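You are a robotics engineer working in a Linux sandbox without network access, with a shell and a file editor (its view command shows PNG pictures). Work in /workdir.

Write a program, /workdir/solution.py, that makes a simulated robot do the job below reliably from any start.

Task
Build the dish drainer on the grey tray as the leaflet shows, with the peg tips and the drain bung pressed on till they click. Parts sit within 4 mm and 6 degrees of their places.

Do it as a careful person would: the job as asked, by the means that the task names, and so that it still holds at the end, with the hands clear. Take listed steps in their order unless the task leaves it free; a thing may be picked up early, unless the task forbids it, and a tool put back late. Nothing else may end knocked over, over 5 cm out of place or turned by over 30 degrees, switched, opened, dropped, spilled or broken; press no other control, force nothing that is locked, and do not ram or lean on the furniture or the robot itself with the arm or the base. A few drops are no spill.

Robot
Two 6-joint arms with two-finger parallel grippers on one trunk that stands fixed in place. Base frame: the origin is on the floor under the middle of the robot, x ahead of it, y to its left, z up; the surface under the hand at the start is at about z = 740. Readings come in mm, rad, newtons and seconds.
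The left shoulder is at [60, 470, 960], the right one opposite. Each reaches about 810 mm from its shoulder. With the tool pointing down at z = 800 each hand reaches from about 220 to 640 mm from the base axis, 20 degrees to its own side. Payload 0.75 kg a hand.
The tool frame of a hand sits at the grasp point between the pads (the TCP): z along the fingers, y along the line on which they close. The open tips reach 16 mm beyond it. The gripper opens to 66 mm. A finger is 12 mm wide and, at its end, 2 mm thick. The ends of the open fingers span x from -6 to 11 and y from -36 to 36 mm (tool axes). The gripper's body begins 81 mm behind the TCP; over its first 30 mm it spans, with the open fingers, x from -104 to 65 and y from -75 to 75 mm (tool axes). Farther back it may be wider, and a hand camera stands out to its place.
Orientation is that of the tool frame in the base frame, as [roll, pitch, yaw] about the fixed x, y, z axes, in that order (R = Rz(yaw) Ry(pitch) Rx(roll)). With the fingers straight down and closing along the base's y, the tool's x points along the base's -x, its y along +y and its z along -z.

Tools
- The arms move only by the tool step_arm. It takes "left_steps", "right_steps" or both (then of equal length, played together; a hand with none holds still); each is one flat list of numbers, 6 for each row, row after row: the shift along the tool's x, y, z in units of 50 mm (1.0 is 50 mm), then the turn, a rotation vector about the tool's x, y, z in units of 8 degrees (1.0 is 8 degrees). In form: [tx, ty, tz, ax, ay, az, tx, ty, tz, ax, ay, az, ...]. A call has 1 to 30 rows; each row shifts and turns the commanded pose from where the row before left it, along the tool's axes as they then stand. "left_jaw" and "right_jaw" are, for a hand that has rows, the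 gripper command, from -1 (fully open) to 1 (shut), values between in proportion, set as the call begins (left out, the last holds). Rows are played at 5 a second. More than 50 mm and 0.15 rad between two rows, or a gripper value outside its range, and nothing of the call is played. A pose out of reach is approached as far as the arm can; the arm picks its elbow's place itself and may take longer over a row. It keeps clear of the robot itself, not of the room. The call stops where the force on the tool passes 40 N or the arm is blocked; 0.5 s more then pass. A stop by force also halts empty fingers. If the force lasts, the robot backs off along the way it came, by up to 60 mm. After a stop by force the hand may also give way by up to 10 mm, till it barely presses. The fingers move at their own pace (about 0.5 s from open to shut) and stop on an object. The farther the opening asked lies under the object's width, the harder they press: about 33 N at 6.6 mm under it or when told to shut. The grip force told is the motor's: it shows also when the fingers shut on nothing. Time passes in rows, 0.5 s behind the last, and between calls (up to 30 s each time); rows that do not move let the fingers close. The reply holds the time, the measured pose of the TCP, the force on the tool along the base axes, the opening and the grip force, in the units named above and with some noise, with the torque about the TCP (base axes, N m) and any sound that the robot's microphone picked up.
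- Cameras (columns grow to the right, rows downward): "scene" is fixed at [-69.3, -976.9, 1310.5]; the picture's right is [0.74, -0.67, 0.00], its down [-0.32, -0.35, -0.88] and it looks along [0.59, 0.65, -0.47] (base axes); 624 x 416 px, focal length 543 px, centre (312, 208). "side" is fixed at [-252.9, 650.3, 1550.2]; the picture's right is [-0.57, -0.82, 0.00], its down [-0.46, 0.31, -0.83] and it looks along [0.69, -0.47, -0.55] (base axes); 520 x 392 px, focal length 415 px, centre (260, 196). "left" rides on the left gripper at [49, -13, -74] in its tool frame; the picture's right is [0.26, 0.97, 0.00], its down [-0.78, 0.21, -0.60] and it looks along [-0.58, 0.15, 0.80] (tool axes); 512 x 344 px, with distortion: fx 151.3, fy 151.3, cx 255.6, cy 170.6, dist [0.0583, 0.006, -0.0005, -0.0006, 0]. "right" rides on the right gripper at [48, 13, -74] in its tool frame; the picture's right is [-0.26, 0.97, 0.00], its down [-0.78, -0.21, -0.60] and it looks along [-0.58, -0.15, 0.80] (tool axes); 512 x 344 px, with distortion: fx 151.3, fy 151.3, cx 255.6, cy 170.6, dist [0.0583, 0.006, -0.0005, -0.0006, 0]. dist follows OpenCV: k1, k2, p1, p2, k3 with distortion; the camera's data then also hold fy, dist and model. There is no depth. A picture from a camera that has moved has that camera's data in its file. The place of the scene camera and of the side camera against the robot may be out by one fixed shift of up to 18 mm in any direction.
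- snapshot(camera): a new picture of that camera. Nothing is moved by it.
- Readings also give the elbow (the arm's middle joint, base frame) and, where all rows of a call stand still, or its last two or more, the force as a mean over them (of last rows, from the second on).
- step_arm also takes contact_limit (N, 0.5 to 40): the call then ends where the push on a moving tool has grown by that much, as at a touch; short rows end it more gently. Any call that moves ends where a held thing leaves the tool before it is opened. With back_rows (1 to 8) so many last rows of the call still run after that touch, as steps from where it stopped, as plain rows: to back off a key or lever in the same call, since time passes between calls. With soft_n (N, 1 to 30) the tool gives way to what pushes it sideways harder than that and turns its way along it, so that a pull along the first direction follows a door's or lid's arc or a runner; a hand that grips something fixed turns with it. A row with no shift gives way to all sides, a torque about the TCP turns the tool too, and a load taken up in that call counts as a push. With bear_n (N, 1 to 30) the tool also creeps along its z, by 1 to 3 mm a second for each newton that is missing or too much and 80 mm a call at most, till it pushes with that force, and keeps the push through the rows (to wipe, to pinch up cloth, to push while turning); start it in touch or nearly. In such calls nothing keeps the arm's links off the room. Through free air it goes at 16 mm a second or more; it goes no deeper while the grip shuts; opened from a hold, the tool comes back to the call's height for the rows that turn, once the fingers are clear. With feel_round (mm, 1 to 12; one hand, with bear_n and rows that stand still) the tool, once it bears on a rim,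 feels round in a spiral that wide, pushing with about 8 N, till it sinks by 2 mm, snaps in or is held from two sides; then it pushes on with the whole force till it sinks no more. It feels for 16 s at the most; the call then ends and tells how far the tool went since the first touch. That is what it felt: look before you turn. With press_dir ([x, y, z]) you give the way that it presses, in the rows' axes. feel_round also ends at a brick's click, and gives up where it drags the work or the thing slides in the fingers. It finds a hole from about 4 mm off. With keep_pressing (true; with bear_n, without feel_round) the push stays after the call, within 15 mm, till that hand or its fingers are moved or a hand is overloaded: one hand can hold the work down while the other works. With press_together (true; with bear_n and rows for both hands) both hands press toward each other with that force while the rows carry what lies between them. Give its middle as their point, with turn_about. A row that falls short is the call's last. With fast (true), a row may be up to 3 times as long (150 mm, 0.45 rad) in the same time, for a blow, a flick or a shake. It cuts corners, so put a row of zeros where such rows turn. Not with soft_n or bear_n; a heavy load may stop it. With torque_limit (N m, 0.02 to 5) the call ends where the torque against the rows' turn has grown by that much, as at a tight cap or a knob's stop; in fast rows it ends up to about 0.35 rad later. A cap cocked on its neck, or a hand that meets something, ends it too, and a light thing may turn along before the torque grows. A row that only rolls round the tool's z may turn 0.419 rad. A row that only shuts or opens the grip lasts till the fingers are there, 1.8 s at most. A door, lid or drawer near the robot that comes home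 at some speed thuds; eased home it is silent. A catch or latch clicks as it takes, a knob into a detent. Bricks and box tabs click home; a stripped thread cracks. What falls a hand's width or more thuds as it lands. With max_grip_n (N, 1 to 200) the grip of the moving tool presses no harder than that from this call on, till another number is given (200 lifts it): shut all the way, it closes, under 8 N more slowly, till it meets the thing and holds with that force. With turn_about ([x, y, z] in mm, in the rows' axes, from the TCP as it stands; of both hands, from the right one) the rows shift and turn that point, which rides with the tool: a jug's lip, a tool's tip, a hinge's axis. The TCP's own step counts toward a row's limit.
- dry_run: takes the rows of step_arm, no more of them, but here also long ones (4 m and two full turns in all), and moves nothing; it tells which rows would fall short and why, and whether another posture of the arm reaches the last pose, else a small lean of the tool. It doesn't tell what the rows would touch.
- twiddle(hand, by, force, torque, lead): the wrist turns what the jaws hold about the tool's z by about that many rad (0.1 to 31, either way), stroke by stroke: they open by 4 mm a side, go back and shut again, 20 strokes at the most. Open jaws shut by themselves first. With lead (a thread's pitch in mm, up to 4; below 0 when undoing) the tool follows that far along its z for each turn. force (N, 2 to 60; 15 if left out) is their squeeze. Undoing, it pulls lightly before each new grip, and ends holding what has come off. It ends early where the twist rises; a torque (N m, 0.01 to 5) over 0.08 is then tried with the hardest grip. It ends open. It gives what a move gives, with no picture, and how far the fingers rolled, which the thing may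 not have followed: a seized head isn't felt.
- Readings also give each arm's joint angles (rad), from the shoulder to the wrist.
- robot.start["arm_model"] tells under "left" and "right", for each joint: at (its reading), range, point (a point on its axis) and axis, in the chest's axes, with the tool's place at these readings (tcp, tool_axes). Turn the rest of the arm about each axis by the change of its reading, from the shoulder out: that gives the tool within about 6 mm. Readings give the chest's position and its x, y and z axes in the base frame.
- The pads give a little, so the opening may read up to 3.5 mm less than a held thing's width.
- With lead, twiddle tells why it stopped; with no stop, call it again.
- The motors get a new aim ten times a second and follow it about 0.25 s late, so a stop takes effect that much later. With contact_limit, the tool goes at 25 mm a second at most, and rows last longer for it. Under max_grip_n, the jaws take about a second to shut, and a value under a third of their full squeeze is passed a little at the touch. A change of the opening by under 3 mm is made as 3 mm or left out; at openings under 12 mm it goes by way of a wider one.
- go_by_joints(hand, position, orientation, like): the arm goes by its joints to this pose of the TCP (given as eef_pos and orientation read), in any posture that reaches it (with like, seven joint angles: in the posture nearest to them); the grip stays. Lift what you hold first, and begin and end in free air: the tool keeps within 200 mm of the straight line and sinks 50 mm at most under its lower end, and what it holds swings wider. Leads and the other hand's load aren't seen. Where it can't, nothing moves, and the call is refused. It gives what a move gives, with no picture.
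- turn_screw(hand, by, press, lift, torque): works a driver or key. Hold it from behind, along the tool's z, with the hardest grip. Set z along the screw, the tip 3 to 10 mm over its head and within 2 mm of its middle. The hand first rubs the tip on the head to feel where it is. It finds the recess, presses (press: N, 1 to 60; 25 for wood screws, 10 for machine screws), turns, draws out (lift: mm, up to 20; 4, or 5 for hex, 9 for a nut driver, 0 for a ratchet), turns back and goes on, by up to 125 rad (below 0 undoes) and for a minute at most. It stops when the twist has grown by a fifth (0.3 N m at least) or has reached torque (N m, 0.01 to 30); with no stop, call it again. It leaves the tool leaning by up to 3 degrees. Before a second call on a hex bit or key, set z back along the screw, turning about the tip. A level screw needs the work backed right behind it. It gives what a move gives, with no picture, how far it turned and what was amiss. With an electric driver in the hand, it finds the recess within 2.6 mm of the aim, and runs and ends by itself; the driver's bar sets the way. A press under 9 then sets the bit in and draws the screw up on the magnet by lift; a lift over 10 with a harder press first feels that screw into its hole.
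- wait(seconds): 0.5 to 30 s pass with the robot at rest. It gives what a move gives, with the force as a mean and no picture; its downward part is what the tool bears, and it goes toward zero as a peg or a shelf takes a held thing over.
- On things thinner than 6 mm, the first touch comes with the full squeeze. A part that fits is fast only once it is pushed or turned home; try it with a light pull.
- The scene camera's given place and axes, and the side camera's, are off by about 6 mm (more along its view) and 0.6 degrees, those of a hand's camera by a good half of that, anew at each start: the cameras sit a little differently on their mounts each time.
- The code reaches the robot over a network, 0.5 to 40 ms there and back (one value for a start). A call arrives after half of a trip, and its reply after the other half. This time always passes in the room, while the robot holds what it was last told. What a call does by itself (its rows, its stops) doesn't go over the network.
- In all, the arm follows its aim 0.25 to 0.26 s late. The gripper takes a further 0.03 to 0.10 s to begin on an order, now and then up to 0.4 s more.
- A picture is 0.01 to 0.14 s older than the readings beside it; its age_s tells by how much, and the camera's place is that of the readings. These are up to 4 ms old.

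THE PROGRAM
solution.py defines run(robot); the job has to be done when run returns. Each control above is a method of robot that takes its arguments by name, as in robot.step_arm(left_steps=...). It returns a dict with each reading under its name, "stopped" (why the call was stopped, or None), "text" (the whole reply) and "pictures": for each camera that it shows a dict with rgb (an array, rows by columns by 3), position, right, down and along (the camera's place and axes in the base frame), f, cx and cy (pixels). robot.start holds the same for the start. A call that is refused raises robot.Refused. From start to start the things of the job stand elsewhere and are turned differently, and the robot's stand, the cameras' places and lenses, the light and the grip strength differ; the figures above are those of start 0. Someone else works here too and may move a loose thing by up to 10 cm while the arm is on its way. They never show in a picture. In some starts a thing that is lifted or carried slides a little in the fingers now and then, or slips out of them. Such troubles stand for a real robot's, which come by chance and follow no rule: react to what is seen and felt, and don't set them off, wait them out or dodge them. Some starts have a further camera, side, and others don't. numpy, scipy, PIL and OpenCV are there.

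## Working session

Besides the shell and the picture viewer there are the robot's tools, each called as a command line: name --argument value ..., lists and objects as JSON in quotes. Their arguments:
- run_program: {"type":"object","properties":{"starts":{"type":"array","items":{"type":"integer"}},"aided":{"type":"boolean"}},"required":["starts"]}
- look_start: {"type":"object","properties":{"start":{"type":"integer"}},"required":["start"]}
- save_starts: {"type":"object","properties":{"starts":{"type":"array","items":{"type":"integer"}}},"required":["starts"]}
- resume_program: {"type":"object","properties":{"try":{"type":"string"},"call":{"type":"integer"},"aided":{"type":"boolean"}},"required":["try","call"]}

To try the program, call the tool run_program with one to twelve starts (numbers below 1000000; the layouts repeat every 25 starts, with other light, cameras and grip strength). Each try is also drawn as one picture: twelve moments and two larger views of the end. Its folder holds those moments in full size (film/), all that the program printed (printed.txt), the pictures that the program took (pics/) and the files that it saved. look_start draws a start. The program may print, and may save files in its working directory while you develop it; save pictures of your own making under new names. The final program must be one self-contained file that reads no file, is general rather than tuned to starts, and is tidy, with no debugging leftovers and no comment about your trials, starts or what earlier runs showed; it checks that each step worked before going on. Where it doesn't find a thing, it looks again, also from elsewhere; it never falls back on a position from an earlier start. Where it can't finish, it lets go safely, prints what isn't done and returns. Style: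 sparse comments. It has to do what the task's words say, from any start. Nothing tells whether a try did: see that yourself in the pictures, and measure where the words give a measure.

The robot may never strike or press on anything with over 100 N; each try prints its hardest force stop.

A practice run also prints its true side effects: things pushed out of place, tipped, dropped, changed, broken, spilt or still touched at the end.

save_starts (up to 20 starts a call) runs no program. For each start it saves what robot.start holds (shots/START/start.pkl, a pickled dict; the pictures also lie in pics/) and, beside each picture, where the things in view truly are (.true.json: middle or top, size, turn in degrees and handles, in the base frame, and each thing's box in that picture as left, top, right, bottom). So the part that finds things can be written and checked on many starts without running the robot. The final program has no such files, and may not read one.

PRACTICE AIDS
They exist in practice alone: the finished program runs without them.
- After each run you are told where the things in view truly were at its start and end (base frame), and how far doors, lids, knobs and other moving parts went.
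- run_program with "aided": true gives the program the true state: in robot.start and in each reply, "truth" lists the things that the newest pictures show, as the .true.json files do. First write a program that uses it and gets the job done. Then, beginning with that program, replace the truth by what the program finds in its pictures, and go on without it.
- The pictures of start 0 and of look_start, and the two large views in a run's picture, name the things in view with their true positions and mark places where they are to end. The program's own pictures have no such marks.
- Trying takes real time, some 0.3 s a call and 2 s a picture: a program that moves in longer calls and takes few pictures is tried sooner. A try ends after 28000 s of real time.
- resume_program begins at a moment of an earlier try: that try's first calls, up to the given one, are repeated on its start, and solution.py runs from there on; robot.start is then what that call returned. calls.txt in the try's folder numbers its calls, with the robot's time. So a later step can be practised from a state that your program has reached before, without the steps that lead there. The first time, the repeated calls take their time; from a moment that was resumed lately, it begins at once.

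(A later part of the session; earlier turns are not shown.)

```bash
cd /workdir && cat dev/src/h_world.py dev/src/i_plan.py dev/src/j_moves.py
```

```text
DOWN = pose(turn=EY * np.pi)
HOOP_SLOTS = [pose((0, y, 4)) for y in range(-85, 86, 34)]
PEG_SLOTS = [pose((-126, y, 4)) for y in (-65, 0, 65)]
LOOSE = {'hoop rail': 2, 'peg rail': 1, 'cup': 1, 'strainer': 1, 'bung': 1, 'tip': 3}
SEARCH_LOW, SEARCH_HIGH = np.array([-360, -860]), np.array([190, 230])


def hand_pose(place, yaw=0, lean=0, toward=0):
    """The tool pointing down, turned by yaw and then leaning its tip toward a bearing; in degrees."""
    axis = np.array([np.sin(toward * DEG), -np.cos(toward * DEG), 0])
    return pose(place, axis * lean * DEG) @ pose(turn=EZ * yaw * DEG) @ DOWN


def middle(thing):
    return carry(thing.T, thing.shape.middle)


class World(Chart):
    """The map of the robot, the bench and the parts."""

    def __init__(self, robot):
        super().__init__()
        self.robot, self.arms, self.spare = robot, [], {}
        self.left, self.right = self.arms = [Arm(self, hand) for hand in ('left', 'right')]
        self.bench = self.tray = None

    def picture(self, camera):
        return self.robot.snapshot(camera=camera)['pictures'][camera]

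    def call(self, tool, **arguments):
        reply = getattr(self.robot, tool)(**arguments)
        for arm in self.arms:
            arm.read(reply)
        return reply

    def parts(self, kind):
        return [thing for thing in self.things if thing.kind == kind]

    def on_mat(self, points):
        """How far inside the mat's edge the points lie."""
        inside = carry(inv(self.bench.T), np.concatenate([points[..., :2], 0 * points[..., :1]], -1))[..., :2]
        return np.minimum(inside - (D.mat_x0, D.mat_y0), (D.mat_x1, D.mat_y1) - inside).min(-1)

    def find_bench(self):
        picture = self.picture('scene')
        view = View(picture, SimpleNamespace(T=camera_pose(picture))).frozen([])
        T = Mosaic([view], (100, -950), (850, 550), 5).seek('bench', *RESTS['bench'][0], MAT_Z, 1)[0][1]
        self.bench = Thing(self, 'bench', None, T, [15, 15, 1.5, 0.001, 0.001, 0.015])

    def calibrate(self, arm, views, things):
        """Learns an arm's errors from pictures it has taken, and returns those that agree with the map, frozen."""
        now, agreed = arm.reading, []
        for view in views:
            arm.turn_to(view.reading)
            if self.register(view, things):
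                agreed.append(view)
        frozen = []
        for view in agreed:
            arm.turn_to(view.reading)
            self.fit(view, things, spreads=(1.5, 1, 1), keep=False)
            frozen.append(view.frozen(arm.fingers))
        arm.turn_to(now)
        return frozen

    def find_mount(self, arm, views):
        """Places the hand camera by the fingers, which stay sharp in the mean of its pictures."""
        view = copy.copy(views[0])
        view.image, view.slopes = np.mean([v.image for v in views], 0), {}
        return self.register(view, arm.fingers, good=0.8, tries=4)

    def judge(self, thing, views, T, tilted):
        """Fits a thing near a guessed pose to the views that show most of it, and tells how well it matches."""
        sigma = [3, 3, 5, 0.2, 0.2, 0.05] if tilted else [2.5, 2.5, 0.7, 0.004, 0.004, 0.03]
        thing.attach(None, T, sigma, carry(T, from_above(thing.kind, pose(turn=rotvec(T)), 20)[0].mean(0) @ T[:3, :3]))
        shown = [view.trace(self.visible(view, [thing])[thing], inv(view.camera.T) @ T)[3].sum() for view in views]
        views = [views[i] for i in np.argsort(shown)[::-1][:4] if shown[i] > 5]
        results = []
        for view in views:
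            moved = self.search(view, [thing], 300) if tilted and view is views[0] else None
            self.fit(view, [thing], moved, (3, 2, 1.5, 1))
            results.append(SimpleNamespace(match=thing.match, shown=thing.shown))
        return mean_match(results)

    def find(self, thing, mosaic):
        """Seeks a thing in all the ways it can lie, and leaves it where it matches best; returns how well."""
        self.things.remove(thing)
        others = Solid([t for t in self.things if t.margin < 0 and t is not self.bench])
        guesses = []
        for rest, span in RESTS[thing.kind]:
            for drop, side in ((0, 1), (MAT_Z - TABLE_Z, -1)):
                found = mosaic.seek(thing.kind, rest, span, self.bench.T[2, 3] - drop, 8, lambda grid: side * self.on_mat(grid) > -15)
                found = [(score, T) for score, T in found if others.distance(carry(T, thing.shape.middle[None]))[0] > 4]
                guesses += found[:2]
        self.things.append(thing)
        guesses.sort(key=lambda guess: -guess[0])
        best = 0, self.save()
        for score, T in guesses[:4]:
            for tilted in (False, True):
                if score > 0.7 * guesses[0][0] and not (tilted and best[0] > 0.72):
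                    match = self.judge(thing, mosaic.views, T, tilted) - 0.07 * tilted
                    LOG.append((thing.kind, score, T, tilted, match))
                    best = (match, self.save()) if match > best[0] else best
        self.restore(best[1])
        thing.loosen([1, 1, 0, 0, 0, 0.01])
        return best[0]


LOG = []
PLAY = 16.0
BACK = pose(-EZ * 45)
NEVER = 1e3


def placed(kind, T):
    return SimpleNamespace(T=T, shape=SHAPES[kind])


def hand_parts(opening, T=np.eye(4)):
    return [placed('palm', T), placed('finger+', T @ pose(EY * opening / 2)), placed('finger-', T @ pose(-EY * opening / 2))]


@functools.lru_cache(None)
def hand_solid(opening):
    return Solid(hand_parts(opening))


def make_grips(kind, depth, spots, rolls, leans):
    """Ways to pinch a thing. A spot is a point, the axis round which the hand may roll, the width there and a cost."""
    grips, body = [], Solid([placed(kind, pose())])
    for (point, axis, width, cost), roll, lean in itertools.product(spots, rolls, leans):
        T = pose(point, np.multiply(axis, roll * DEG)) @ pose(turn=EY * lean * DEG) @ DOWN @ pose(-EZ * depth)
        opening = min(width + PLAY, OPEN)
        if min(body.gap(hand_solid(opening), T @ pose(-EZ * back)) for back in (0, 15)) > 2:
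            slant = min(abs(lean), 180 - abs(lean))
            cost += (slant / 60) ** 2 + max(lean, 0) / 60 * (lean < 90) + (kind == 'hoop') * (roll / 35) ** 2
            grips.append(SimpleNamespace(T=T, width=width, opening=opening, cost=cost, depth=depth))
    return grips


def round_grips(kind, depth, *spots):
    return make_grips(kind, depth, [(EZ * z, EX, width, cost) for z, width, cost in spots], [0], range(-165, 181, 15))


def rail_grips(kind, width, height):
    spots = [((x, 0, height / 2), EX, width, (x / 45) ** 2) for x in (0, -30, 30, -60, 60)]
    return make_grips(kind, 9, spots, (0, 90, 180, 270), range(-45, 46, 15))


HOOP_SPOTS = [((0, 0, 88), EX, 6, 0)] + [spot for side in (1, -1) for spot in (
    ((18 * side, 0, 88), EX, 6, 0.3), ((41.2 * side, 0, 81.2), unit(EX - EZ * side), 6, 1.0), ((48 * side, 0, 52), EZ, 6, 1.5))]
GRIPS = {'hoop rail': rail_grips('hoop rail', 22, 22), 'peg rail': rail_grips('peg rail', 26, 24),
         'hoop': make_grips('hoop', 7, HOOP_SPOTS, (0, -20, 20, -40, 40, -60, 60), range(-75, 76, 15)),
         'peg': round_grips('peg', 7, (102, 12, 0), (72, 12, 0.1), (42, 12, 0.4)),
         'tip': round_grips('tip', 10, (9.5, 20, 0), (12, 20, 0.3)), 'bung': round_grips('bung', 10, (10, 24, 0)),
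         'cup': round_grips('cup', 8, (56, 56, 0), (40, 56, 0.3)), 'strainer': round_grips('strainer', 10, (84, 16, 0))}
TURNS = {kind: pose(turn=EZ * np.linspace(0, FULL, 2 if kind in ('hoop', 'hoop rail', 'peg rail') else 24, endpoint=False)[:, None])
         for kind in GRIPS}
MEETINGS = pose(np.array(list(itertools.product((340, 420), (-50, 0, 50), (950, 1010))))[np.arange(900) % 12],
                Rotation.random(900, random_state=1).as_rotvec())


def strain(arm, tools):
    """How awkward tool poses are for an arm; NEVER if it cannot take them."""
    links = arm.links
    q = links.solve(tools)
    reach = norm(tools[..., :3, 3] - tools[..., :3, 2] * links.palm - links.shoulder, axis=-1)
    spare = np.minimum(q - np.maximum(links.low, [-9, -9, -9, -1.9, 0.2, -9]), np.minimum(links.high, [9, 9, 2.7, 1.9, 9, 9]) - q).min(-1)
    cost = (np.maximum(reach - 520, 0) / 60) ** 2 + (np.maximum(0.5 - spare, 0) / 0.35) ** 2 + 0.1 * q[..., 3] ** 2 + 0.04 * q[..., 5] ** 2
    return np.where((reach < 592) & (spare > 0.1), cost, NEVER)


def crowding(gap):
    return NEVER if gap < 1.2 else max(5 - gap, 0) ** 2 / 20


def raised(T, height):
    return pose(EZ * height) @ T


class Planner(World):
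    """Finds grips, hand-overs and routes that keep clear of everything."""

    def scene(self, arm=None, without=()):
        """All that the arm could touch; with no arm, all but the hands and their loads."""
        loads = [a.held for a in self.arms if arm in (a, None)]
        things = [t for t in self.things if t.margin < 0 and t not in loads and t not in without]
        hands = [part for other in self.arms if arm not in (other, None) for part in hand_parts(other.width, other.T)]
        return Solid(things + hands + [placed('room', self.bench.T), placed('stand', pose())])

    def offers(self, arm, thing, T, rise, grips=None):
        """For each grip on the thing at pose T: what it costs the arm, and the tool's best pose."""
        grips, scene = grips or GRIPS[thing.kind], self.scene(without=[thing])
        tools = T @ TURNS[thing.kind] @ np.array([grip.T for grip in grips])[:, None]
        awkward = np.max([strain(arm, t) for t in (tools, tools @ BACK, raised(tools, rise))], 0) + NEVER * (tools[..., 2, 2] > -0.2)
        costs, best = np.full(len(grips), NEVER), tools[:, 0].copy()
        for i, grip in enumerate(grips):
            for j in np.argsort(awkward[i]):
                tool, cost = tools[i, j], awkward[i, j]
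                if cost >= costs[i]:
                    break
                for way in (tool, tool @ pose(-EZ * 20), raised(tool, 20), tool @ BACK):
                    if cost < costs[i]:
                        cost += crowding(scene.gap(hand_solid(grip.opening), way))
                if cost < costs[i]:
                    costs[i], best[i] = cost, tool
        return costs + [grip.cost for grip in grips], best

    def passes(self, kind, giver, holds, giving, taker, taking):
        """Yields hand-overs, cheapest pairs of grips first: cost, both grips' numbers and both tools' poses."""
        grips, turns, scene = GRIPS[kind], TURNS[kind][::1 + (len(TURNS[kind]) > 2)], self.scene()
        mine, theirs = np.argsort(giving)[:min((giving < NEVER).sum(), 60)], np.argsort(taking)[:min((taking < NEVER).sum(), 60)]
        if not len(mine) or not len(theirs):
            return
        between = inv(np.array([holds[i].T for i in mine]))[:, None, None] @ turns @ np.array([grips[k].T for k in theirs])[:, None]
        costs = giving[mine, None, None] + taking[theirs, None] + 2 * np.maximum(between[..., 2, 2] + 0.3, 0) ** 2
        costs += NEVER * (between[..., 2, 2] > 0.5)
        for flat in np.argsort(costs, axis=None)[:min((costs < NEVER).sum(), 1500)]:
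            at = np.unravel_index(flat, costs.shape)
            i, k = mine[at[0]], theirs[at[1]]
            gap = hand_solid(holds[i].opening).gap(hand_solid(grips[k].opening), between[at])
            if gap < 3:
                continue
            first = MEETINGS @ pose(-between[at][:3, 3] / 2)
            second = first @ between[at]
            awkward = sum(np.maximum(strain(arm, t), strain(arm, t @ BACK)) for arm, t in ((giver, first), (taker, second)))
            awkward += 0.5 * (1 - (first @ inv(holds[i].T))[:, 2, 2])
            for j in np.argsort(awkward)[:min((awkward < NEVER).sum(), 4)]:
                load = Solid(hand_parts(OPEN) + [placed(kind, inv(holds[i].T))])
                if min(scene.gap(load, first[j]), scene.gap(hand_solid(OPEN), second[j])) > 25:
                    yield costs[at] + awkward[j] + max(14 - gap, 0) ** 2 / 60, i, k, first[j], second[j]
                    break

    def plan(self, thing, goal, rise, twice=False):
        """The cheapest way to get the thing to the goal: who takes it how, and the first hand-over if one is needed."""
        grips, plans = GRIPS[thing.kind], []
        setting = {arm: self.offers(arm, thing, goal, rise) for arm in self.arms}
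        holder = next((arm for arm in self.arms if arm.held is thing), None)
        for arm, other in (self.arms, self.arms[::-1]):
            if holder is other:
                continue
            if holder:
                holds, giving, tools = [arm.grip], np.zeros(1), [arm.T]
                onward = self.offers(arm, thing, goal, rise, holds)[0]
            else:
                holds, (giving, tools), onward = grips, self.offers(arm, thing, thing.T, 30), setting[arm][0]
            i = np.argmin(giving + onward)
            plans.append(SimpleNamespace(cost=giving[i] + onward[i], arm=arm, grip=holds[i], tool=tools[i], passing=None))
            if plans[-1].cost < 4:
                continue
            options = []
            if twice:
                for option in self.passes(thing.kind, arm, holds, giving, other, np.array([grip.cost for grip in grips])):
                    for back in itertools.islice(self.passes(thing.kind, other, [grips[option[2]]], np.zeros(1), arm, setting[arm][0]), 1):
                        options.append((option[0] + back[0],) + option[1:])
                    if len(options) > 5:
                        break
            elif thing.kind not in ('tip', 'bung') or thing.T[2, 2] < 0.5:
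                options = itertools.islice(self.passes(thing.kind, arm, holds, giving, other, setting[other][0]), 20)
            for cost, i, k, first, second in options:
                passing = SimpleNamespace(taker=other, grip=grips[k], giving=first, taking=second)
                plans.append(SimpleNamespace(cost=cost + 3, arm=arm, grip=holds[i], tool=tools[i], passing=passing))
        best = min(plans, key=lambda plan: plan.cost)
        return best if best.cost < NEVER else None

    def route(self, arm, goal, opening):
        """Joint angles that lead the hand and its load to the goal's, clear of the scene, or None."""
        load = [placed(arm.held.kind, arm.held.local)] if arm.held else []
        body, scene, links = Solid(hand_parts(opening) + load), self.scene(arm), arm.links
        ends = links.tool(np.array([arm.q, goal]))
        room = [min(scene.gap(body, T), 25) for T in ends]

        def clear(path):
            tools = links.tool(np.array(path))
            away = [norm(tools[:, :3, 3] - T[:3, 3], axis=1) for T in ends]
            needed = np.minimum(np.minimum(room[0] + 0.2 * away[0], room[1] + 0.2 * away[1]) - 3, 22)
            return all(scene.gap(body, T) > least for T, least in zip(tools, needed))

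        def stops(T, q):
            found = []
            for up, back in ((50, 0), (40, 50), (100, 0), (90, 70), (160, 30), (140, 120), (230, 100)):
                via = raised(T, up) @ pose(-EZ * back)
                way = via[:3, 3] - via[:3, 2] * links.palm - links.shoulder
                via = links.solve(pose(-unit(way) * max(norm(way) - 585, 0)) @ via)
                via[4] = max(via[4], 0.3)
                if strain(arm, links.tool(via)) < NEVER and clear(arm.swing(q, via, 15)):
                    found.append((up + back, via))
            return found

        if clear(arm.swing(arm.q, goal, 15)):
            return arm.swing(arm.q, goal)
        outs, ins = [(0, arm.q)] + stops(ends[0], arm.q), [(0, goal)] + stops(ends[1], goal)
        for (_, a), (_, b) in sorted(itertools.product(outs, ins), key=lambda pair: pair[0][0] + pair[1][0])[1:]:
            if clear(arm.swing(a, b, 15)):
                return [q for start, end in ((arm.q, a), (a, b), (b, goal)) if start is not end for q in arm.swing(start, end)]
class Setback(Exception):
    """A step did not work and is to be tried afresh."""


class Mover(Planner):
    """Single moves and looks."""

    def travel(self, arm, T, opening=None):
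        path = self.route(arm, arm.links.solve(T), max(arm.width, opening or 0))
        if path is None:
            raise Setback('no clear way')
        if arm.follow(path, opening)['stopped']:
            raise Setback('stopped on the way')

    def glide(self, arm, T, step=12, **options):
        return arm.follow(arm.line(arm.T, T, step), **options)

    def grip(self, arm, opening, **options):
        return arm.play(arm.aim[None], opening, **options)

    def park(self, arm):
        self.travel(arm, hand_pose((300, arm.links.shoulder[1], 1060)), OPEN)

    def look(self, arm, *unsure):
        """Corrects the map by a new picture. What no longer matches is left out; unsure things are sought nearby."""
        view = arm.snapshot()
        known = [t for t in self.things if t.margin < 0 and t not in unsure]
        before = self.save()
        self.fit(view, known)
        odd = {t: (t.match, t.shown) for t in known if t.shown > 10 and t.match < 0.4}
        if odd:
            self.restore(before)
            self.fit(view, [t for t in known if t not in odd])
        for thing, result in odd.items():
            thing.match, thing.shown = result
        for thing in unsure:
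            if not self.register(view, [thing]):
                thing.match = 0
        return view

    def take_up(self, arm, thing, grip):
        """Enters in the map that the shut fingers hold the thing."""
        local = inv(arm.T) @ thing.T
        turns = inv(TURNS[thing.kind] @ grip.T)
        ideal = turns[np.argmin(norm(rotvec(local @ inv(turns)), axis=1))]
        pinch = EZ * grip.depth
        slide = pinch - carry(ideal @ inv(local), pinch)
        thing.attach(arm, pose(slide * [1, 0, 1]) @ ideal, [1.5, 0.5, 1.5, 0.03, 0.04, 0.03], pinch)
        arm.held, arm.grip = thing, copy.copy(grip)
```

```bash
cd /workdir && cat dev/exp/log.py dev/exp/e1.py dev/exp/e2.py dev/lib.py dev/ov.py dev/notes.py dev/k6.py dev/p1.py dev/f3.py dev/replay.py dev/show.py dev/build.py
```

```text
import pickle, time
NAME={'drainer tray':'tray','cutlery cup':'cup','lift out strainer':'strainer','peg tip':'tip'}
class Tap:
    """Wraps the robot and records all."""
    def __init__(s,robot): s.r=robot; s.start=robot.start; s.log=[]; s.n=0; s.Refused=robot.Refused
    def __getattr__(s,name):
        def f(**k):
            s.n+=1
            r=getattr(s.r,name)(**k); c=dict(r)
            if c.get('pictures'):
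                c['pictures']={n:{**p,'rgb':cv2.imencode('.png',p['rgb'])[1]} for n,p in c['pictures'].items()}
            s.log.append(('call',s.n,name,k,c)); return r
        return f
    def note(s,*a): s.log.append(('note',s.n)+a)
    def dump(s): pickle.dump((s.start,s.log),open('log.pkl','wb'))
def state(w):
    return dict(things=[(t.kind,t.T,t.match,t.shown) for t in w.things],arms={a.hand:dict(T=a.T,q=a.q,bias=a.bias,camera=a.camera.T,aim=a.aim,width=a.width,held=None if a.held is None else w.things.index(a.held)) for a in w.arms})
_look=Mover.look
def look(s,arm,*u):
    v=_look(s,arm,*u); s.robot.note('look',arm.hand,state(s),[s.things.index(t) for t in u]); return v
Mover.look=look
SURVEY={'right':[((380,-230,990),0,0,0),((470,-200,960),15,15,0),((470,-60,970),70,25,60),((340,-130,930),30,0,0),((420,-330,900),-80,10,-60),((340,-520,930),-30,0,0),((510,-560,930),20,15,0),((330,-620,900),0,15,-90)],
 'left':[((380,130,1000),0,0,0),((460,130,980),-30,25,-30),((330,50,960),-70,10,-70),((400,220,960),50,20,-20),((320,200,930),0,0,0)]}
def aided_survey(w,small=False):
    w.find_bench(); V={}
    for arm in w.arms: arm.anchor(); arm.follow(arm.swing(arm.q,arm.links.solve(hand_pose((300,arm.links.shoulder[1],1060)))),OPEN)
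    for arm in w.arms[::-1]:
        V[arm]=[]
        for a in SURVEY[arm.hand]:
            arm.follow(arm.swing(arm.q,arm.links.solve(hand_pose(*a)))); V[arm].append(arm.snapshot())
        arm.follow(arm.swing(arm.q,arm.links.solve(hand_pose((300,arm.links.shoulder[1],1060)))))
        w.find_mount(arm,V[arm]); w.calibrate(arm,V[arm],[w.bench])
    c=w.bench.T[:2,3]
    fr=sum([w.calibrate(a,V[a],[w.bench]) for a in w.arms[::-1]],[])
    w.tray=Thing(w,'tray',None,pose(),[1]*6); w.find(w.tray,Mosaic(fr,c+SEARCH_LOW,c+SEARCH_HIGH,4)); w.tray.loosen([2,2,0,0,0,.01])
    for kind,slots in (('hoop',HOOP_SLOTS),('peg',PEG_SLOTS)):
        for T in slots: Thing(w,kind,w.bench,T,[.5,.5,.2,.01,.01,.005])
    fr=sum([w.calibrate(a,V[a],[t for t in w.things if t.margin<0]) for a in w.arms[::-1]],[])
    tr=[l[4]['truth'] for l in w.robot.log if l[0]=='call' and l[4].get('truth')]; seen=[]
    for t in [t for T in tr[::-1] for t in T]:
        k=NAME.get(t['name'],t['name'])
        if k in LOOSE and k!='tip' and len(w.parts(k))<LOOSE[k] and all(norm(np.subtract(t['centre'],s))>15 for s in seen):
            seen.append(t['centre']); x=Thing(w,k,None,pose(),[1]*6)
            w.judge(x,fr,pose(t['centre'],EZ*t['yaw']*DEG)@pose(turn=EX*t['tilt']*DEG)@pose(-SHAPES[k].middle),False); x.loosen([1,1,0,0,0,.01])
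    if small:
        mo=Mosaic(fr,c+SEARCH_LOW,c+SEARCH_HIGH)
        for k in ('tip','tip','tip','bung'):
            RESTS[k]=RESTS[k][:1]; w.find(Thing(w,k,None,pose(),[1]*6),mo)
    w.robot.note('surveyed',state(w))
def f1(v): return np.round(np.asarray(v,float),1).tolist()
def err(a,b):
    s,t=offset(a,b); return f1(np.r_[s,t*1e3])
def fetch(w,t,p):
    arm=p.arm; rel=inv(t.T)@p.tool
    w.travel(arm,t.T@rel@BACK,p.grip.opening); t.loosen([2,2,.3,.005,.005,.02]); w.look(arm,t)
    if t.match<.4: raise Setback('moved')
    w.glide(arm,t.T@rel); w.look(arm); e=err(t.T@rel,arm.T)
    w.grip(arm,0); w.take_up(arm,t,p.grip); wd=arm.width; w.look(arm,t)
    w.robot.note('grasp',t.kind,e,wd,err(inv(p.grip.T),t.local))
    w.glide(arm,raised(arm.T,32),8); t.loosen([.5,.2,.5,.01,.02,.01]); w.look(arm,t)
    w.robot.note('lifted',t.kind,arm.width,t.match,t.local)
def hand_over(w,t,p):
    giver,s=p.arm,p.passing; taker=s.taker
    rel=inv(s.giving@inv(p.grip.T))@s.taking
    TT=TURNS[t.kind]; V=inv(t.local@TT); k=np.argmin(norm(rotvec(V@inv(p.grip.T)),axis=1)); rel=TT[k]@rel
    w.travel(giver,s.giving); t.loosen([.3,.2,.3,.01,.02,.01]); w.look(giver,t)
    w.travel(taker,t.T@rel@BACK,s.grip.opening); w.look(taker,t); m=t.match
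    r=w.glide(taker,t.T@rel); w.look(taker,t); w.robot.note('handover',m,t.match,err(t.T@rel,taker.T),r['text'])
    w.grip(taker,0); w.grip(giver,p.grip.opening); giver.held=None; w.take_up(taker,t,s.grip)
    w.glide(giver,giver.T@BACK); w.look(taker,t); w.robot.note('taken',taker.width,t.match,t.local); w.park(giver)
def place(w,arm,t,parent,seat,travel):
    g=copy.copy(arm.grip); g.T=inv(t.local); c,tools=w.offers(arm,t,parent.T@seat,travel+10,[g]); seat=inv(parent.T)@tools[0]@t.local
    tool=lambda h: raised(parent.T@seat,h)@inv(t.local)
    miss=lambda: err(parent.T@seat,t.T)
    w.travel(arm,tool(travel+14)); t.loosen([.3,.2,.3,.01,.02,.01]); w.look(arm,t); w.robot.note('hover',miss(),t.match)
    for i in range(4):
        w.glide(arm,tool(travel+(3 if i%2==0 else 5)),4); m0=miss()
        if i==0: w.look(arm)
        w.robot.note('near',m0,miss(),f1(arm.force))
        if norm(miss()[:2])<.6: break
    q0=arm.q; a0=arm.aim; h0=miss()[2]; T0=arm.T
    for h in (travel-5,travel-11,0,-5,-10):
        q=arm.links.solve(raised(T0,h-h0)); path=[q0+(q-q0)*s for s in (.33,.67,1)]
        turning=q-q0; aims=np.array([arm.aim_for(x,turning) for x in path+[q,q]]); r=arm.play(aims); q0=q
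        w.robot.note('down',h,miss(),f1(arm.force),r['stopped'],r['text'][-200:])
        if r['stopped']: break
    ok=miss()[2]<travel-7
    w.look(arm); w.robot.note('seated',miss(),t.match)
    if not ok:
        r=arm.play(np.array([arm.aim]*3),bear_n=8,feel_round=4,press_dir=(arm.T[:3,:3].T@-EZ).tolist()); w.robot.note('feel',miss(),r['stopped'],r['text'])
        w.look(arm,t); w.robot.note('felt',miss(),t.match); ok=miss()[2]<travel-7
    w.glide(arm,arm.T); w.grip(arm,arm.grip.opening); arm.held=None
    t.attach(parent,inv(parent.T)@t.T,[1,1,1,.02,.02,.02],carry(inv(parent.T)@t.T,np.zeros(3))); w.glide(arm,arm.T@BACK); w.look(arm,t); w.robot.note('released',t.kind,miss(),t.match)
    if r['stopped'] or not ok: arm.anchor()
    print(t.kind[:6],miss()[:3],end=' ')
    return ok
def run(robot):
    tap=Tap(robot); w=Mover(tap); done=[]
    try:
        aided_survey(w)
        jobs=[('hoop rail',pose((D.hx,y,4)),18) for y in (D.hy1,D.hy0)]+[('peg rail',pose((0,D.py,4)),18)]
        jobs+=[('hoop',pose((D.hx+x,-28,8),EZ*np.pi/2),18) for x in (-85,-51,-17,17)]+[('peg',pose((x,D.py,8)),20) for x in (-85,0)]
        for n,(kind,seat,travel) in enumerate(jobs):
            t=sorted([t for t in w.parts(kind) if t not in done],key=lambda t:t.T[1,3])[-1 if n in(0,6) else 0]; done.append(t)
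            p=w.plan(t,w.tray.T@seat,travel+10); tap.note('plan',kind,p.arm.hand,p.cost,p.grip.T,p.passing and p.passing.grip.T)
            for a in w.arms:
                if a is not p.arm and abs(a.T[1,3])<400: w.park(a)
            fetch(w,t,p); arm=p.arm
            if p.passing: hand_over(w,t,p); arm=p.passing.taker
            ok=place(w,arm,t,w.tray,seat,travel); w.tray.loosen([.5,.5,0,0,0,.003])
            if not ok and 'rail' in kind: break
    except Exception as e:
        import traceback; tap.note('error',traceback.format_exc()); print('ERR',repr(e))
    tap.dump()
def f1(v): return np.round(np.asarray(v,float),1).tolist()
def err(a,b):
    s,t=offset(a,b); return f1(np.r_[s,t*1e3])
def noise(w):
    arm=w.right; T=hand_pose((470,-230,960),10,15,20); w.travel(arm,T); lo=arm.links.solve(T); hi=arm.links.solve(raised(T,8))
    up=arm.aim_for(hi,hi-lo); dn=lambda s: arm.aim_for(hi+(lo-hi)*s,lo-hi)
    def gbj(aim):
        X=arm.links.tool(aim); w.call('go_by_joints',hand='right',position=X[:3,3].tolist(),orientation=Rotation.from_matrix(X[:3,:3]).as_euler('xyz').tolist()); arm.aim=aim
    for m in 'ABCDEF':
        for i in range(8):
            if m=='A': r=arm.play(np.array([up,up,dn(.3),dn(.7),dn(1),dn(1)]))
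            if m=='B': gbj(up); gbj(dn(1))
            if m=='C': r=arm.play(np.array([up,up]+[dn(s) for s in np.linspace(0,1,17)]))
            if m=='D': arm.play(np.array([up,up])); r=arm.play(np.array([dn(.3),dn(.7),dn(1),dn(1)]),contact_limit=25)
            if m=='E':
                arm.play(np.array([up,up,dn(.3),dn(.7),dn(1),dn(1)])); e0=err(T,arm.T)
                r=arm.play(np.array([arm.aim]),bear_n=3,press_dir=(arm.T[:3,:3].T@-EZ).tolist()); w.robot.note('bear',e0,err(T,arm.T),r['stopped'],r['text']); gbj(up)
                if i==3: break
                continue
            if m=='F':
                if i==0: arm.play(np.array([up,up,dn(.3),dn(.7),dn(1),dn(1)]))
                arm.play(np.array([dn(1+.004*(i+1))]))
            w.robot.note('noise',m,err(T,arm.T))
def closeups(w,t):
    arm=w.right; c=middle(t); n=0
    for lean in (0,35,60):
        b=np.degrees(np.arctan2(*(c-arm.links.shoulder)[1::-1])); k=0
        for d in (0,50,-50,25,-25,80,-80,120,-120):
            T=hand_pose(c,b+d,lean,b+d)@pose((-18,0,-22-(t.kind in('cup','strainer'))*45))
            if strain(arm,T)<NEVER and w.scene(arm).gap(hand_solid(OPEN),T)>5:
                try: w.travel(arm,T,OPEN)
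                except Setback: continue
                w.look(arm); w.robot.note('closeup',t.kind,w.things.index(t)); k+=1
                if k==2: break
def fetch(w,t,p):
    arm=p.arm; rel=inv(t.T)@p.tool
    w.travel(arm,t.T@rel@BACK,p.grip.opening); t.loosen([2,2,.3,.005,.005,.002]); w.look(arm,t)
    w.glide(arm,t.T@rel); w.look(arm); e=err(t.T@rel,arm.T)
    w.grip(arm,0); w.take_up(arm,t,p.grip); wd=arm.width; w.look(arm,t)
    w.glide(arm,raised(arm.T,32),8); t.loosen([.5,.2,.5,.01,.02,.01]); w.look(arm,t)
    w.robot.note('lifted',t.kind,e,wd,arm.width,t.match,t.local)
def show(w,t):
    w.travel(w.right,hand_pose((400,-10,1000),90,60,90))
    for lean,dz in ((75,-25),(45,0)):
        T=hand_pose(middle(t)+[0,0,dz],-90,lean,-90)@pose((-15,0,-45)); 
        if strain(w.left,T)<NEVER: w.travel(w.left,T); w.look(w.left); w.robot.note('shown',t.kind)
    w.park(w.left)
def palm(w):
    for yaw in (0,60,120,-60,-120):
        w.travel(w.right,hand_pose((400,-100,930),yaw),OPEN)
        for p,lean in (((400,10,1000),75),((430,30,1050),60)):
            T=hand_pose(p,-90,lean,-90)@pose((0,0,-40))
            if strain(w.left,T)<NEVER and w.scene(w.left).gap(hand_solid(OPEN),T)>5:
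                w.travel(w.left,T); w.look(w.left); w.robot.note('palm',yaw)
        w.travel(w.left,hand_pose((380,130,1050),-90,50,-90))
    w.park(w.left)
def press(w,t,parent,seat,travel):
    arm=w.right
    g=copy.copy(arm.grip); g.T=inv(t.local); c,tools=w.offers(arm,t,parent.T@seat,travel+10,[g]); seat=inv(parent.T)@tools[0]@t.local
    tool=lambda h: raised(parent.T@seat,h)@inv(t.local)
    miss=lambda: err(parent.T@seat,t.T)
    w.travel(arm,tool(travel+16)); t.loosen([.3,.2,.3,.01,.02,.01]); w.look(arm,t); w.robot.note('hover',t.kind,miss(),t.match)
    for i in range(5):
        hi,lo=arm.links.solve(tool(travel+10)),arm.links.solve(tool(travel+2.5))
        arm.play(np.array([arm.aim_for(hi,hi-lo)]*2+[arm.aim_for(hi+(lo-hi)*s,lo-hi) for s in (.3,.7,1,1)]))
        if i==0: w.look(arm)
        w.robot.note('near',miss())
        if norm(miss()[:2])<.7: break
    for i,F in enumerate((0,0,4,8,12,16,20,25,30,30)):
        h=miss()[2]-3; q=arm.links.solve(tool(h)); aim=arm.aim_for(q,lo-hi)+arm.push_for(-EZ*F,t.T[:3,3])
        r=arm.play(np.array([(aim+arm.aim)/2,aim,aim,aim])); w.robot.note('push',F,miss(),f1(arm.force),arm.width,r['stopped'],r['text'])
        if F in (4,16): w.look(arm,t)
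        if r['stopped'] or 'click' in r['text']: break
    arm.play(np.array([arm.aim_for(arm.q,np.zeros(6))]*2)); w.look(arm,t); w.robot.note('relaxed',miss(),t.match)
    w.grip(arm,arm.grip.opening); arm.held=None
    t.attach(parent,inv(parent.T)@t.T,[1,1,2,.02,.02,.02],carry(inv(parent.T)@t.T,np.zeros(3))); w.glide(arm,arm.T@BACK); w.look(arm,t); w.robot.note('released',t.kind,miss(),t.match)
    arm.anchor(); print(t.kind,miss()[:3],end=' ')
    closeups(w,t)
def run(robot):
    tap=Tap(robot); w=Mover(tap)
    def attempt(f,*a):
        try: f(*a)
        except Exception as e:
            import traceback; tap.note('error',traceback.format_exc()); print('ERR',repr(e))
    aided_survey(w,True); attempt(noise,w); attempt(palm,w)
    tip=min(w.parts('tip'),key=lambda t:t.T[1,3]); bung=w.parts('bung')[0]; peg=w.parts('peg')[0]
    for t in (tip,bung,w.parts('strainer')[0],w.parts('cup')[0]): attempt(closeups,w,t)
    def job(t,parent,seat,travel):
        c,tools=w.offers(w.right,t,t.T,30); c2,_=w.offers(w.right,t,parent.T@seat,30); i=np.argmin(c+c2)
        fetch(w,t,SimpleNamespace(arm=w.right,tool=tools[i],grip=GRIPS[t.kind][i])); attempt(show,w,t); press(w,t,parent,seat,travel)
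    attempt(job,tip,peg,pose(EZ*106),12); attempt(job,bung,w.tray,pose((D.boss_x,D.boss_y,5)),9)
    tap.dump()
import glob,os,sys,pickle,time
os.environ.setdefault('OMP_NUM_THREADS','1'); os.environ.setdefault('OPENBLAS_NUM_THREADS','1')
sys.path.insert(0,'/workdir/dev')
for _f in sorted(glob.glob('/workdir/dev/src/*.py')): exec(compile(open(_f).read(),_f,'exec'))
from show import sheet
np.set_printoptions(precision=2,suppress=True,linewidth=170)
def overlay(chart,view,z=2,things=None,crop=None):
    im=cv2.resize(view.rgb,None,fx=z,fy=z,interpolation=cv2.INTER_CUBIC)
    for t,m in chart.visible(view,things or chart.things).items():
        _,u,n,w,_=view.trace(m,inv(view.camera.T)@t.T)
        for p in u[w>0]: cv2.circle(im,tuple(int(k) for k in np.rint(((p+.5)*z-.5)*8)),5+z,(255,0,255),-1,cv2.LINE_AA,3)
    return im if crop is None else im[crop[1]*z:crop[3]*z,crop[0]*z:crop[2]*z]
import sys; sys.path.insert(0,'/workdir/dev')
from lib import *
def looks(run):
    s,log=pickle.load(open(run+'/log.pkl','rb')); pic=None; out={}
    for l in log:
        if l[0]=='call' and l[4].get('pictures'): pic=list(l[4]['pictures'].values())[0]
        if l[0]=='note' and l[2]=='look': out[l[1]]=(pic,l[3],l[4],l[5])
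    return s,log,out
def decode(pic): return {**pic,'rgb':cv2.imdecode(pic['rgb'],1)}
def draw(pic,hand,st,z=2,crop=(80,0,440,220),dots=True):
    c=Chart(); v=View(decode(pic),SimpleNamespace(T=st['arms'][hand]['camera']))
    for k,T,m,sh in st['things']:
        t=Thing(c,k,None,T,[1]*6); t.margin=1.5 if 'finger' in k else -.3
    im=cv2.resize(v.rgb,None,fx=z,fy=z,interpolation=cv2.INTER_CUBIC)
    if dots:
      for t,m in c.visible(v,c.things).items():
        _,u,n,w,_=v.trace(m,inv(v.camera.T)@t.T)
        for p in u[w>0]: cv2.circle(im,tuple(int(k) for k in np.rint(((p+.5)*z-.5)*8)),4+z,(255,0,255),-1,cv2.LINE_AA,3)
    return im[crop[1]*z:crop[3]*z,crop[0]*z:crop[2]*z]
if __name__=='__main__':
    s,log,L=looks(sys.argv[1]); ns=[max(k for k in L if k<=int(a.rstrip('r'))) for a in sys.argv[2:]]
    sheet([draw(*L[n][:3],dots=not a.endswith('r')) for n,a in zip(ns,sys.argv[2:])],2 if len(ns)<7 else 3,'dev/v/a.png',labels=ns)
import sys,pickle,numpy as np,re
np.set_printoptions(precision=2,suppress=True,linewidth=200)
def short(x):
    if isinstance(x,np.ndarray) and x.shape==(4,4):
        return f'T{x[:3,3].round(1).tolist()}z{x[:3,2].round(2).tolist()}'.replace(', ',',')
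    if isinstance(x,(float,np.floating)): return f'{x:.2f}'
    if isinstance(x,dict): return '{..}'
    if isinstance(x,str) and 'left_eef_pos' in x:
        return ' | '.join(l for l in x.split('\n') if not re.match(r'(left_|right_|chest|time|right joints|left joints|stopped)',l))
    return str(x).replace(', ',',')
if __name__=='__main__':
    s,log=pickle.load(open(sys.argv[1]+'/log.pkl','rb')); a=int(sys.argv[2]) if len(sys.argv)>2 else 0; b=int(sys.argv[3]) if len(sys.argv)>3 else 9999; keep=sys.argv[4:]
    for l in log:
        if l[0]=='note' and l[2]!='look' and a<=l[1]<=b and (not keep or l[2] in keep): print(l[1],*[short(x) for x in (l[2:-1] if l[2]=='down' else l[2:])])
from ov import *
def track(run):
    s,log=pickle.load(open(run+'/log.pkl','rb')); L={h:Links(s,h) for h in ('left','right')}; cmd={}; out=[]
    for i,l in enumerate(log):
        if l[0]!='call': continue
        k,r=l[3],l[4]
        if l[2]=='go_by_joints': cmd[k['hand']]=pose(k['position'],Rotation.from_euler('xyz',k['orientation']).as_rotvec())
        if l[2]=='step_arm':
            for h in L:
                if h+'_steps' in k:
                    rows=np.reshape(k[h+'_steps'],(-1,6)); path=[cmd[h]]
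                    for x in rows: path.append(path[-1]@pose(x[:3]*50,x[3:]*8*DEG))
                    cmd[h]=path[-1]
                    if r['stopped'] or 'bear_n' in k: cmd[h]=read_pose(r,h)
                    nxt=log[i+1] if i+1<len(log) else None
                    out.append(SimpleNamespace(n=l[1],h=h,L=L[h],aim=L[h].solve(cmd[h]),path=L[h].solve(np.array(path)),q=L[h].angles(r,h),F=np.array(r.get(h+'_mean force',r[h+'_ft_force'])),M=np.array(r[h+'_wrist_torque']),k=k,r=r,note=nxt[2:] if nxt and nxt[0]=='note' else ('',)))
    return out
if __name__=='__main__':
  X=[];Y=[]
  for st in (0,5,15):
    t=track(f'runs/007_start{st}')
    for a,b in zip(t,t[1:]):
        if b.note[0]=='down' and b.note[1]==-10 and a.note[0]=='down':
            J=b.L.jacobian(b.q)*np.array([1e-3]*3+[1]*3)[:,None]
            tau=-J.T@np.r_[b.F-a.F,b.M-a.M]; d=((b.aim-b.q)-(a.aim-a.q))*1e3
            print(st,b.n,(b.F-a.F),tau,d, (b.q-a.q)*1e3)
  for st in (0,5,15):
    t=[a for a in track(f'runs/007_start{st}') if a.h=='right' and a.n<400 and not a.r['stopped']]
    for mode in (0,1):
        rows=[]
        for a in t:
            J=a.L.jacobian(a.q)*np.array([1e-3]*3+[1]*3)[:,None]
            if mode: J[:3]+=np.cross(J[3:].T,-a.L.tool(a.q)[:3,2]*.2).T
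            rows.append(np.c_[-J.T@np.r_[a.F,a.M],a.L.weight_torques(a.q),(a.aim-a.q)*1e3])
        rows=np.array(rows); o=[]
        for j in range(6):
            A=np.c_[rows[:,j,:2],np.ones(len(rows))]; c=np.linalg.lstsq(A,rows[:,j,2],rcond=None)[0]; o.append(f'{c[0]:.1f},{c[1]:.1f}({np.std(A@c-rows[:,j,2]):.1f})')
        print(st,mode,*o)
import sys; sys.path.insert(0,'/workdir/dev')
from lib import *
import json
NAME={'drainer tray':'tray','cutlery cup':'cup','lift out strainer':'strainer','peg tip':'tip'}
def world(st):
    s=pickle.load(open(f'shots/{st}/start.pkl','rb'))
    class R:
        start=s
        def snapshot(self,camera): return s
    w=Planner(R()); T={}
    for f in glob.glob(f'shots/{st}/pics/*.true.json'):
        d=json.load(open(f)); d=d if isinstance(d,list) else d.get('things',d)
        for t in d: T[(t['name'],tuple(np.round(t['centre'])))]=t
    T=list(T.values()); H=[t for t in T if t['name']=='plate hoop']
    w.bench=Thing(w,'bench',None,pose((*np.mean([t['centre'] for t in H],0)[:2],750),EZ*(H[0]['yaw']+90)*DEG),[1]*6)
    for kind,slots in (('hoop',HOOP_SLOTS),('peg',PEG_SLOTS)):
        for S in slots: Thing(w,kind,w.bench,S,[1]*6)
    for t in T:
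        k=NAME.get(t['name'],t['name'])
        if k in LOOSE or k=='tray':
            R_=pose(t['centre'],EZ*t['yaw']*DEG)@pose(turn=EX*t['tilt']*DEG)
            x=Thing(w,k,None,R_@pose(-SHAPES[k].middle),[1]*6)
    w.tray=w.parts('tray')[0]
    for p in ((-230,100,0),(-200,20,0))[:3-len(w.parts('tip'))]: Thing(w,'tip',w.bench,pose(p),[1]*6)
    Thing(w,'bung',w.bench,pose((-235,-640,0)),[1]*6)
    return w
def goals(w):
    T=w.tray.T
    for y in (D.hy1,D.hy0): yield 'hoop rail',T@pose((D.hx,y,4))
    yield 'peg rail',T@pose((0,D.py,4))
    for x in range(-85,86,34): yield 'hoop',T@pose((D.hx+x,-28,8),EZ*np.pi/2)
    for x in (-85,0,85): yield 'peg',T@pose((x,D.py,8))
    for x in (-85,0,85): yield 'tip',T@pose((x,D.py,114))
    yield 'bung',T@pose((D.boss_x,D.boss_y,5))
    yield 'cup',T@pose((D.ring_x,D.ring_y,4))
    yield 'strainer',T@pose((D.ring_x,D.ring_y,7))
if __name__=='__main__':
  print({k:len(g) for k,g in GRIPS.items()})
  for st in map(int,sys.argv[1:]):
    w=world(st); done=[]; out=[]; t0=time.time()
    for kind,G in goals(w):
        t=min([t for t in w.parts(kind) if t not in done],key=lambda t:t.T[1,3]); done.append(t)
        p=w.plan(t,G,30); tw=''
        if p is None and 'rail' in kind: p=w.plan(t,G,30,True); tw='2'
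        out.append(kind[0]+('r' if 'rail' in kind else '')+':'+('--' if p is None else f"{p.arm.hand[0].upper()}{'>' if p.passing else ''}{tw}{p.cost:.0f}"))
        t.attach(None,G,[1]*6)
    print(st,*out,f'{time.time()-t0:.0f}s',flush=True)
from replay import *
import lib
NAME={'drainer tray':'tray','plate hoop':'hoop','glass peg':'peg','cutlery cup':'cup','lift out strainer':'strainer','peg tip':'tip'}
def survey(st,show=True):
    w,views,truth=load(st); t0=time.time(); w.robot.pic=None; w.find_bench(); out=[]
    V={a:[v for v in views if v.arm is a] for a in w.arms}
    for a in w.arms: w.find_mount(a,V[a]); out.append(f'F{mean_match(a.fingers):.2f}')
    fr=sum([w.calibrate(a,V[a],[w.bench]) for a in w.arms[::-1]],[]); c=w.bench.T[:2,3]; t1=time.time()
    w.tray=Thing(w,'tray',None,pose(),[1]*6); m=w.find(w.tray,Mosaic(fr,c+SEARCH_LOW,c+SEARCH_HIGH,4)); out.append(f'tray {m:.2f}'); w.tray.loosen([2,2,0,0,0,.01]); t2=time.time()
    for kind,slots in (('hoop',HOOP_SLOTS),('peg',PEG_SLOTS)):
        for T in slots: Thing(w,kind,w.bench,T,[.5,.5,.2,.01,.01,.005])
    fr=sum([w.calibrate(a,V[a],[t for t in w.things if t.margin<0]) for a in w.arms[::-1]],[]); t3=time.time()
    mo=Mosaic(fr,c+SEARCH_LOW,c+SEARCH_HIGH); out.append(len(fr))
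    for kind,n in LOOSE.items():
        for i in range(n):
            t=Thing(w,kind,None,pose(),[1]*6); k=len(LOG); m=w.find(t,mo); tr=[norm(middle(t)-u['centre']) for u in truth if NAME.get(u['name'],u['name'])==kind]
            L=LOG[k:]; good=[l for l in L if norm(carry(l[2],t.shape.middle)-middle(t))<12]; bad=[l for l in L if not any(l is g for g in good)]
            out.append(f'|{kind[:5]} {m:.2f}/{max([l[4] for l in bad],default=0):.2f} s{max([l[1] for l in good],default=0):.2f} e{min(tr,default=-1):.0f} t{np.degrees(np.arccos(t.T[2,2].clip(-1,1))):.0f}')
    print(st,*out,np.diff([t0,t1,t2,t3,time.time()]).round(0),flush=True)
    return w,views,truth,fr
if __name__=='__main__':
  for st in map(int,sys.argv[1:]):
    w,views,truth,fr=survey(st)
    sheet([overlay(w,v,1,[t for t in w.things if t.margin<0]) for v in fr],4,f'dev/v/s{st}.png')
import sys; sys.path.insert(0,'/workdir/dev')
from lib import *
import json
STARTS=[0,1,7,10,12,13,16,17,18,19,21,24]
def load(st):
    s,log=pickle.load(open(f'/workdir/runs/006_start{st}/log.pkl','rb'))
    class R:
        start=s; pic=None
        def snapshot(self,camera): return s if self.pic is None else {'pictures':{camera:self.pic}}
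    r=R(); w=World(r); views=[]
    for l in log:
        if l[0]=='pic':
            arm=getattr(w,l[1]); arm.read(l[3]); r.pic=l[2]; v=arm.snapshot(); v.arm,v.reading=arm,arm.reading; views.append(v)
    truth=[]
    for tr in [s['truth']]+[l[4] for l in log if l[0]=='pic' and l[4]]:
        for t in tr:
            if not any(t['name']==u['name'] and norm(np.subtract(t['centre'],u['centre']))<3 for u in truth): truth.append(t)
    return w,views,truth
import cv2, numpy as np
def sheet(ims,cols,path,z=1,labels=None):
    out=[]
    for i,im in enumerate(ims):
        im=np.ascontiguousarray(im)
        if z!=1: im=cv2.resize(im,None,fx=z,fy=z,interpolation=cv2.INTER_CUBIC if z>1 else cv2.INTER_AREA)
        else: im=im.copy()
        cv2.putText(im,str(labels[i] if labels else i),(4,14),0,0.45,(255,255,0),1,cv2.LINE_AA)
        out.append(im)
    while len(out)%cols: out.append(np.zeros_like(out[0]))
    cv2.imwrite(path,np.vstack([np.hstack(out[r:r+cols]) for r in range(0,len(out),cols)])[:,:,::-1])
import glob,sys
parts=[open(f).read().strip('\n') for f in sorted(glob.glob('/workdir/dev/src/*.py'))]
extra=[open(f).read().strip('\n') for f in sys.argv[1:]]
open('/workdir/solution.py','w').write('\n\n\n'.join(parts+extra)+'\n')
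```

View /workdir/start0/pics/000_scene.png

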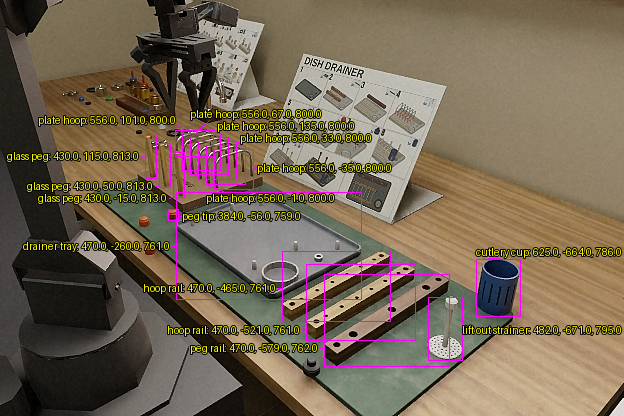

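```bash
cd /workdir && for s in 0 12 14 15; do echo == $s; python dev/notes.py runs/008_start$s 0 9999 closeup shown lifted hover released error palm | cut -c1-170 | tr '\n' ';' | cut -c1-1800; echo; done
```

```text
== 0
109 palm 0;111 palm 0;115 palm 60;117 palm 60;121 palm 120;123 palm 120;128 palm -60;130 palm -60;134 palm -120;136 palm -120;141 closeup tip 22;143 closeup tip 22;145 closeup tip 22;147 closeup tip 22;149 closeup bung 23;151 closeup bung 23;154 closeup bung 23;156 closeup strainer 19;158 closeup strainer 19;160 closeup strainer 19;162 closeup strainer 19;165 closeup strainer 19;168 closeup strainer 19;170 closeup cup 18;172 closeup cup 18;175 closeup cup 18;183 lifted tip [-1.8,-1.9,-1.2,-1.8,3.6,1.2] 10.30 10.30 0 T[2.6,0.0,19.0]z[-0.26,0.0,-0.97];187 shown tip;189 shown tip;191 error Traceback (most recent call last):;  File "solution.py",line 1434,in attempt;    try: f(*a);         ~^^^^;  File "solution.py",line 1442,in job;    fetch(w,t,SimpleNamespace(arm=w.right,tool=tools[i],grip=GRIPS[t.kind][i])); attempt(show,w,t); press(w,t,parent,seat,travel);                                                                                                    ~~~~~^^^^^^^^^^^^^^^^^^^^^^^^;  File "solution.py",line 1414,in press;    w.travel(arm,tool(travel+16)); t.loosen([.3,.2,.3,.01,.02,.01]); w.look(arm,t); w.robot.note('hover',t.kind,miss(),t.match);    ~~~~~~~~^^^^^^^^^^^^^^^^^^^^^;  File "solution.py",line 1263,in travel;    raise Setback('stopped on the way');<run_path>.Setback: stopped on the way;;199 lifted bung [-4.1,-0.4,0.2,11.7,-6.0,-2.7] 12.80 12.80 0 T[-3.1,-0.0,19.5]z[-0.0,0.0,-1.0];203 shown bung;205 shown bung;208 hover bung [-2.1,-0.6,26.7,8.1,-3.3,-2.1] 0;231 released bung [-8.0,-2.1,11.5,11.4,1.1,-6.7] 0.66;234 closeup bung 23;236 closeup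 bung 23;238 closeup bung 23;241 closeup bung 23;243 closeup bung 23;246 closeup bung 23;

== 12
109 palm 0;111 palm 0;115 palm 60;117 palm 60;121 palm 120;123 palm 120;128 palm -60;130 palm -60;134 palm -120;136 palm -120;141 closeup tip 21;143 closeup tip 21;145 closeup tip 21;147 closeup tip 21;149 closeup strainer 19;152 closeup strainer 19;155 closeup strainer 19;157 closeup strainer 19;160 closeup cup 18;162 closeup cup 18;164 closeup cup 18;166 closeup cup 18;169 closeup cup 18;172 closeup cup 18;181 lifted tip [-1.0,0.7,-1.0,0.9,0.6,-4.1] 12.40 12.40 0 T[3.1,-0.0,20.8]z[-0.26,0.0,-0.97];185 shown tip;187 shown tip;190 hover tip [-0.3,-0.4,27.2,-0.5,-1.6,4.7] 0;213 released tip [-8.6,-14.2,-49.0,-58.2,41.2,3.8] 0;216 closeup tip 21;218 closeup tip 21;220 closeup tip 21;223 closeup tip 21;226 closeup tip 21;229 closeup tip 21;238 lifted bung [-0.9,0.8,-0.5,7.7,13.5,-4.6] 13.20 13.20 0 T[-1.7,0.0,18.2]z[-0.0,0.0,-1.0];242 shown bung;244 shown bung;247 hover bung [-1.1,0.2,23.0,-3.0,1.8,-3.3] 0;269 released bung [15.6,2.0,18.4,8.9,-69.3,3.8] 0;272 closeup bung 23;274 closeup bung 23;276 closeup bung 23;279 closeup bung 23;282 closeup bung 23;285 closeup bung 23;

== 14
108 palm 0;110 palm 0;114 palm 60;116 palm 60;120 palm 120;122 palm 120;127 palm -60;129 palm -60;133 palm -120;135 palm -120;140 closeup tip 21;143 closeup strainer 19;145 closeup strainer 19;147 closeup strainer 19;149 closeup strainer 19;152 closeup strainer 19;155 closeup strainer 19;157 closeup cup 18;159 closeup cup 18;161 closeup cup 18;163 closeup cup 18;165 closeup cup 18;168 closeup cup 18;177 lifted tip [-0.6,0.7,1.3,4.8,-3.4,-4.0] 12.00 12.00 0 T[5.4,0.0,22.2]z[-0.26,0.0,-0.97];181 shown tip;183 shown tip;186 hover tip [-0.2,0.5,29.3,0.9,0.8,3.1] 0;209 released tip [-10.8,-13.0,-63.9,-44.7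,36.7,-0.1] 0;212 closeup tip 21;214 closeup tip 21;216 closeup tip 21;219 closeup tip 21;222 closeup tip 21;225 closeup tip 21;225 error Traceback (most recent call last):;  File "solution.py",line 1434,in attempt;    try: f(*a);         ~^^^^;  File "solution.py",line 1442,in job;    fetch(w,t,SimpleNamespace(arm=w.right,tool=tools[i],grip=GRIPS[t.kind][i])); attempt(show,w,t); press(w,t,parent,seat,travel);    ~~~~~^^^^^^^^^^^^^^^^^^^^^^^^^^^^^^^^^^^^^^^^^^^^^^^^^^^^^^^^^^^^^^^^^^^^^^;  File "solution.py",line 1389,in fetch;    w.travel(arm,t.T@rel@BACK,p.grip.opening); t.loosen([2,2,.3,.005,.005,.002]); w.look(arm,t);    ~~~~~~~~^^^^^^^^^^^^^^^^^^^^^^^^^^^^^^^^^;  File "solution.py",line 1261,in travel;    raise Setback('no clear way');<run_path>.Setback: no clear way;;

== 15
108 palm 0;110 palm 0;114 palm 60;116 palm 60;120 palm 120;122 palm 120;127 palm -60;129 palm -60;133 palm -120;135 palm -120;140 closeup tip 22;142 closeup tip 22;145 closeup tip 22;147 closeup strainer 19;149 closeup strainer 19;151 closeup strainer 19;153 closeup strainer 19;156 closeup strainer 19;159 closeup strainer 19;162 closeup cup 18;165 closeup cup 18;167 closeup cup 18;169 closeup cup 18;172 closeup cup 18;181 lifted tip [-0.0,-2.1,-0.8,-1.4,0.9,3.4] 12.10 12.10 0 T[3.9,0.0,19.8]z[-0.26,0.0,-0.97];185 shown tip;187 shown tip;190 hover tip [-0.3,-0.5,27.5,1.0,2.3,-2.6] 0;210 released tip [-12.2,-10.3,-59.1,-50.2,51.9,-0.3] 0;213 closeup tip 22;215 closeup tip 22;217 closeup tip 22;220 closeup tip 22;223 closeup tip 22;226 closeup tip 22;235 lifted bung [-69.8,-6.4,-4.2,-2.3,7.9,5.6] 0.00 0.00 0 T[-68.7,0.0,9.1]z[-0.0,0.0,-1.0];238 shown bung;240 shown bung;244 hover bung [-3.6,-2.6,27.5,-0.9,-0.3,3.1] 0;266 released bung [3.8,1.3,35.1,36.0,-66.6,-23.0] 0;269 closeup bung 23;271 closeup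 bung 23;
```

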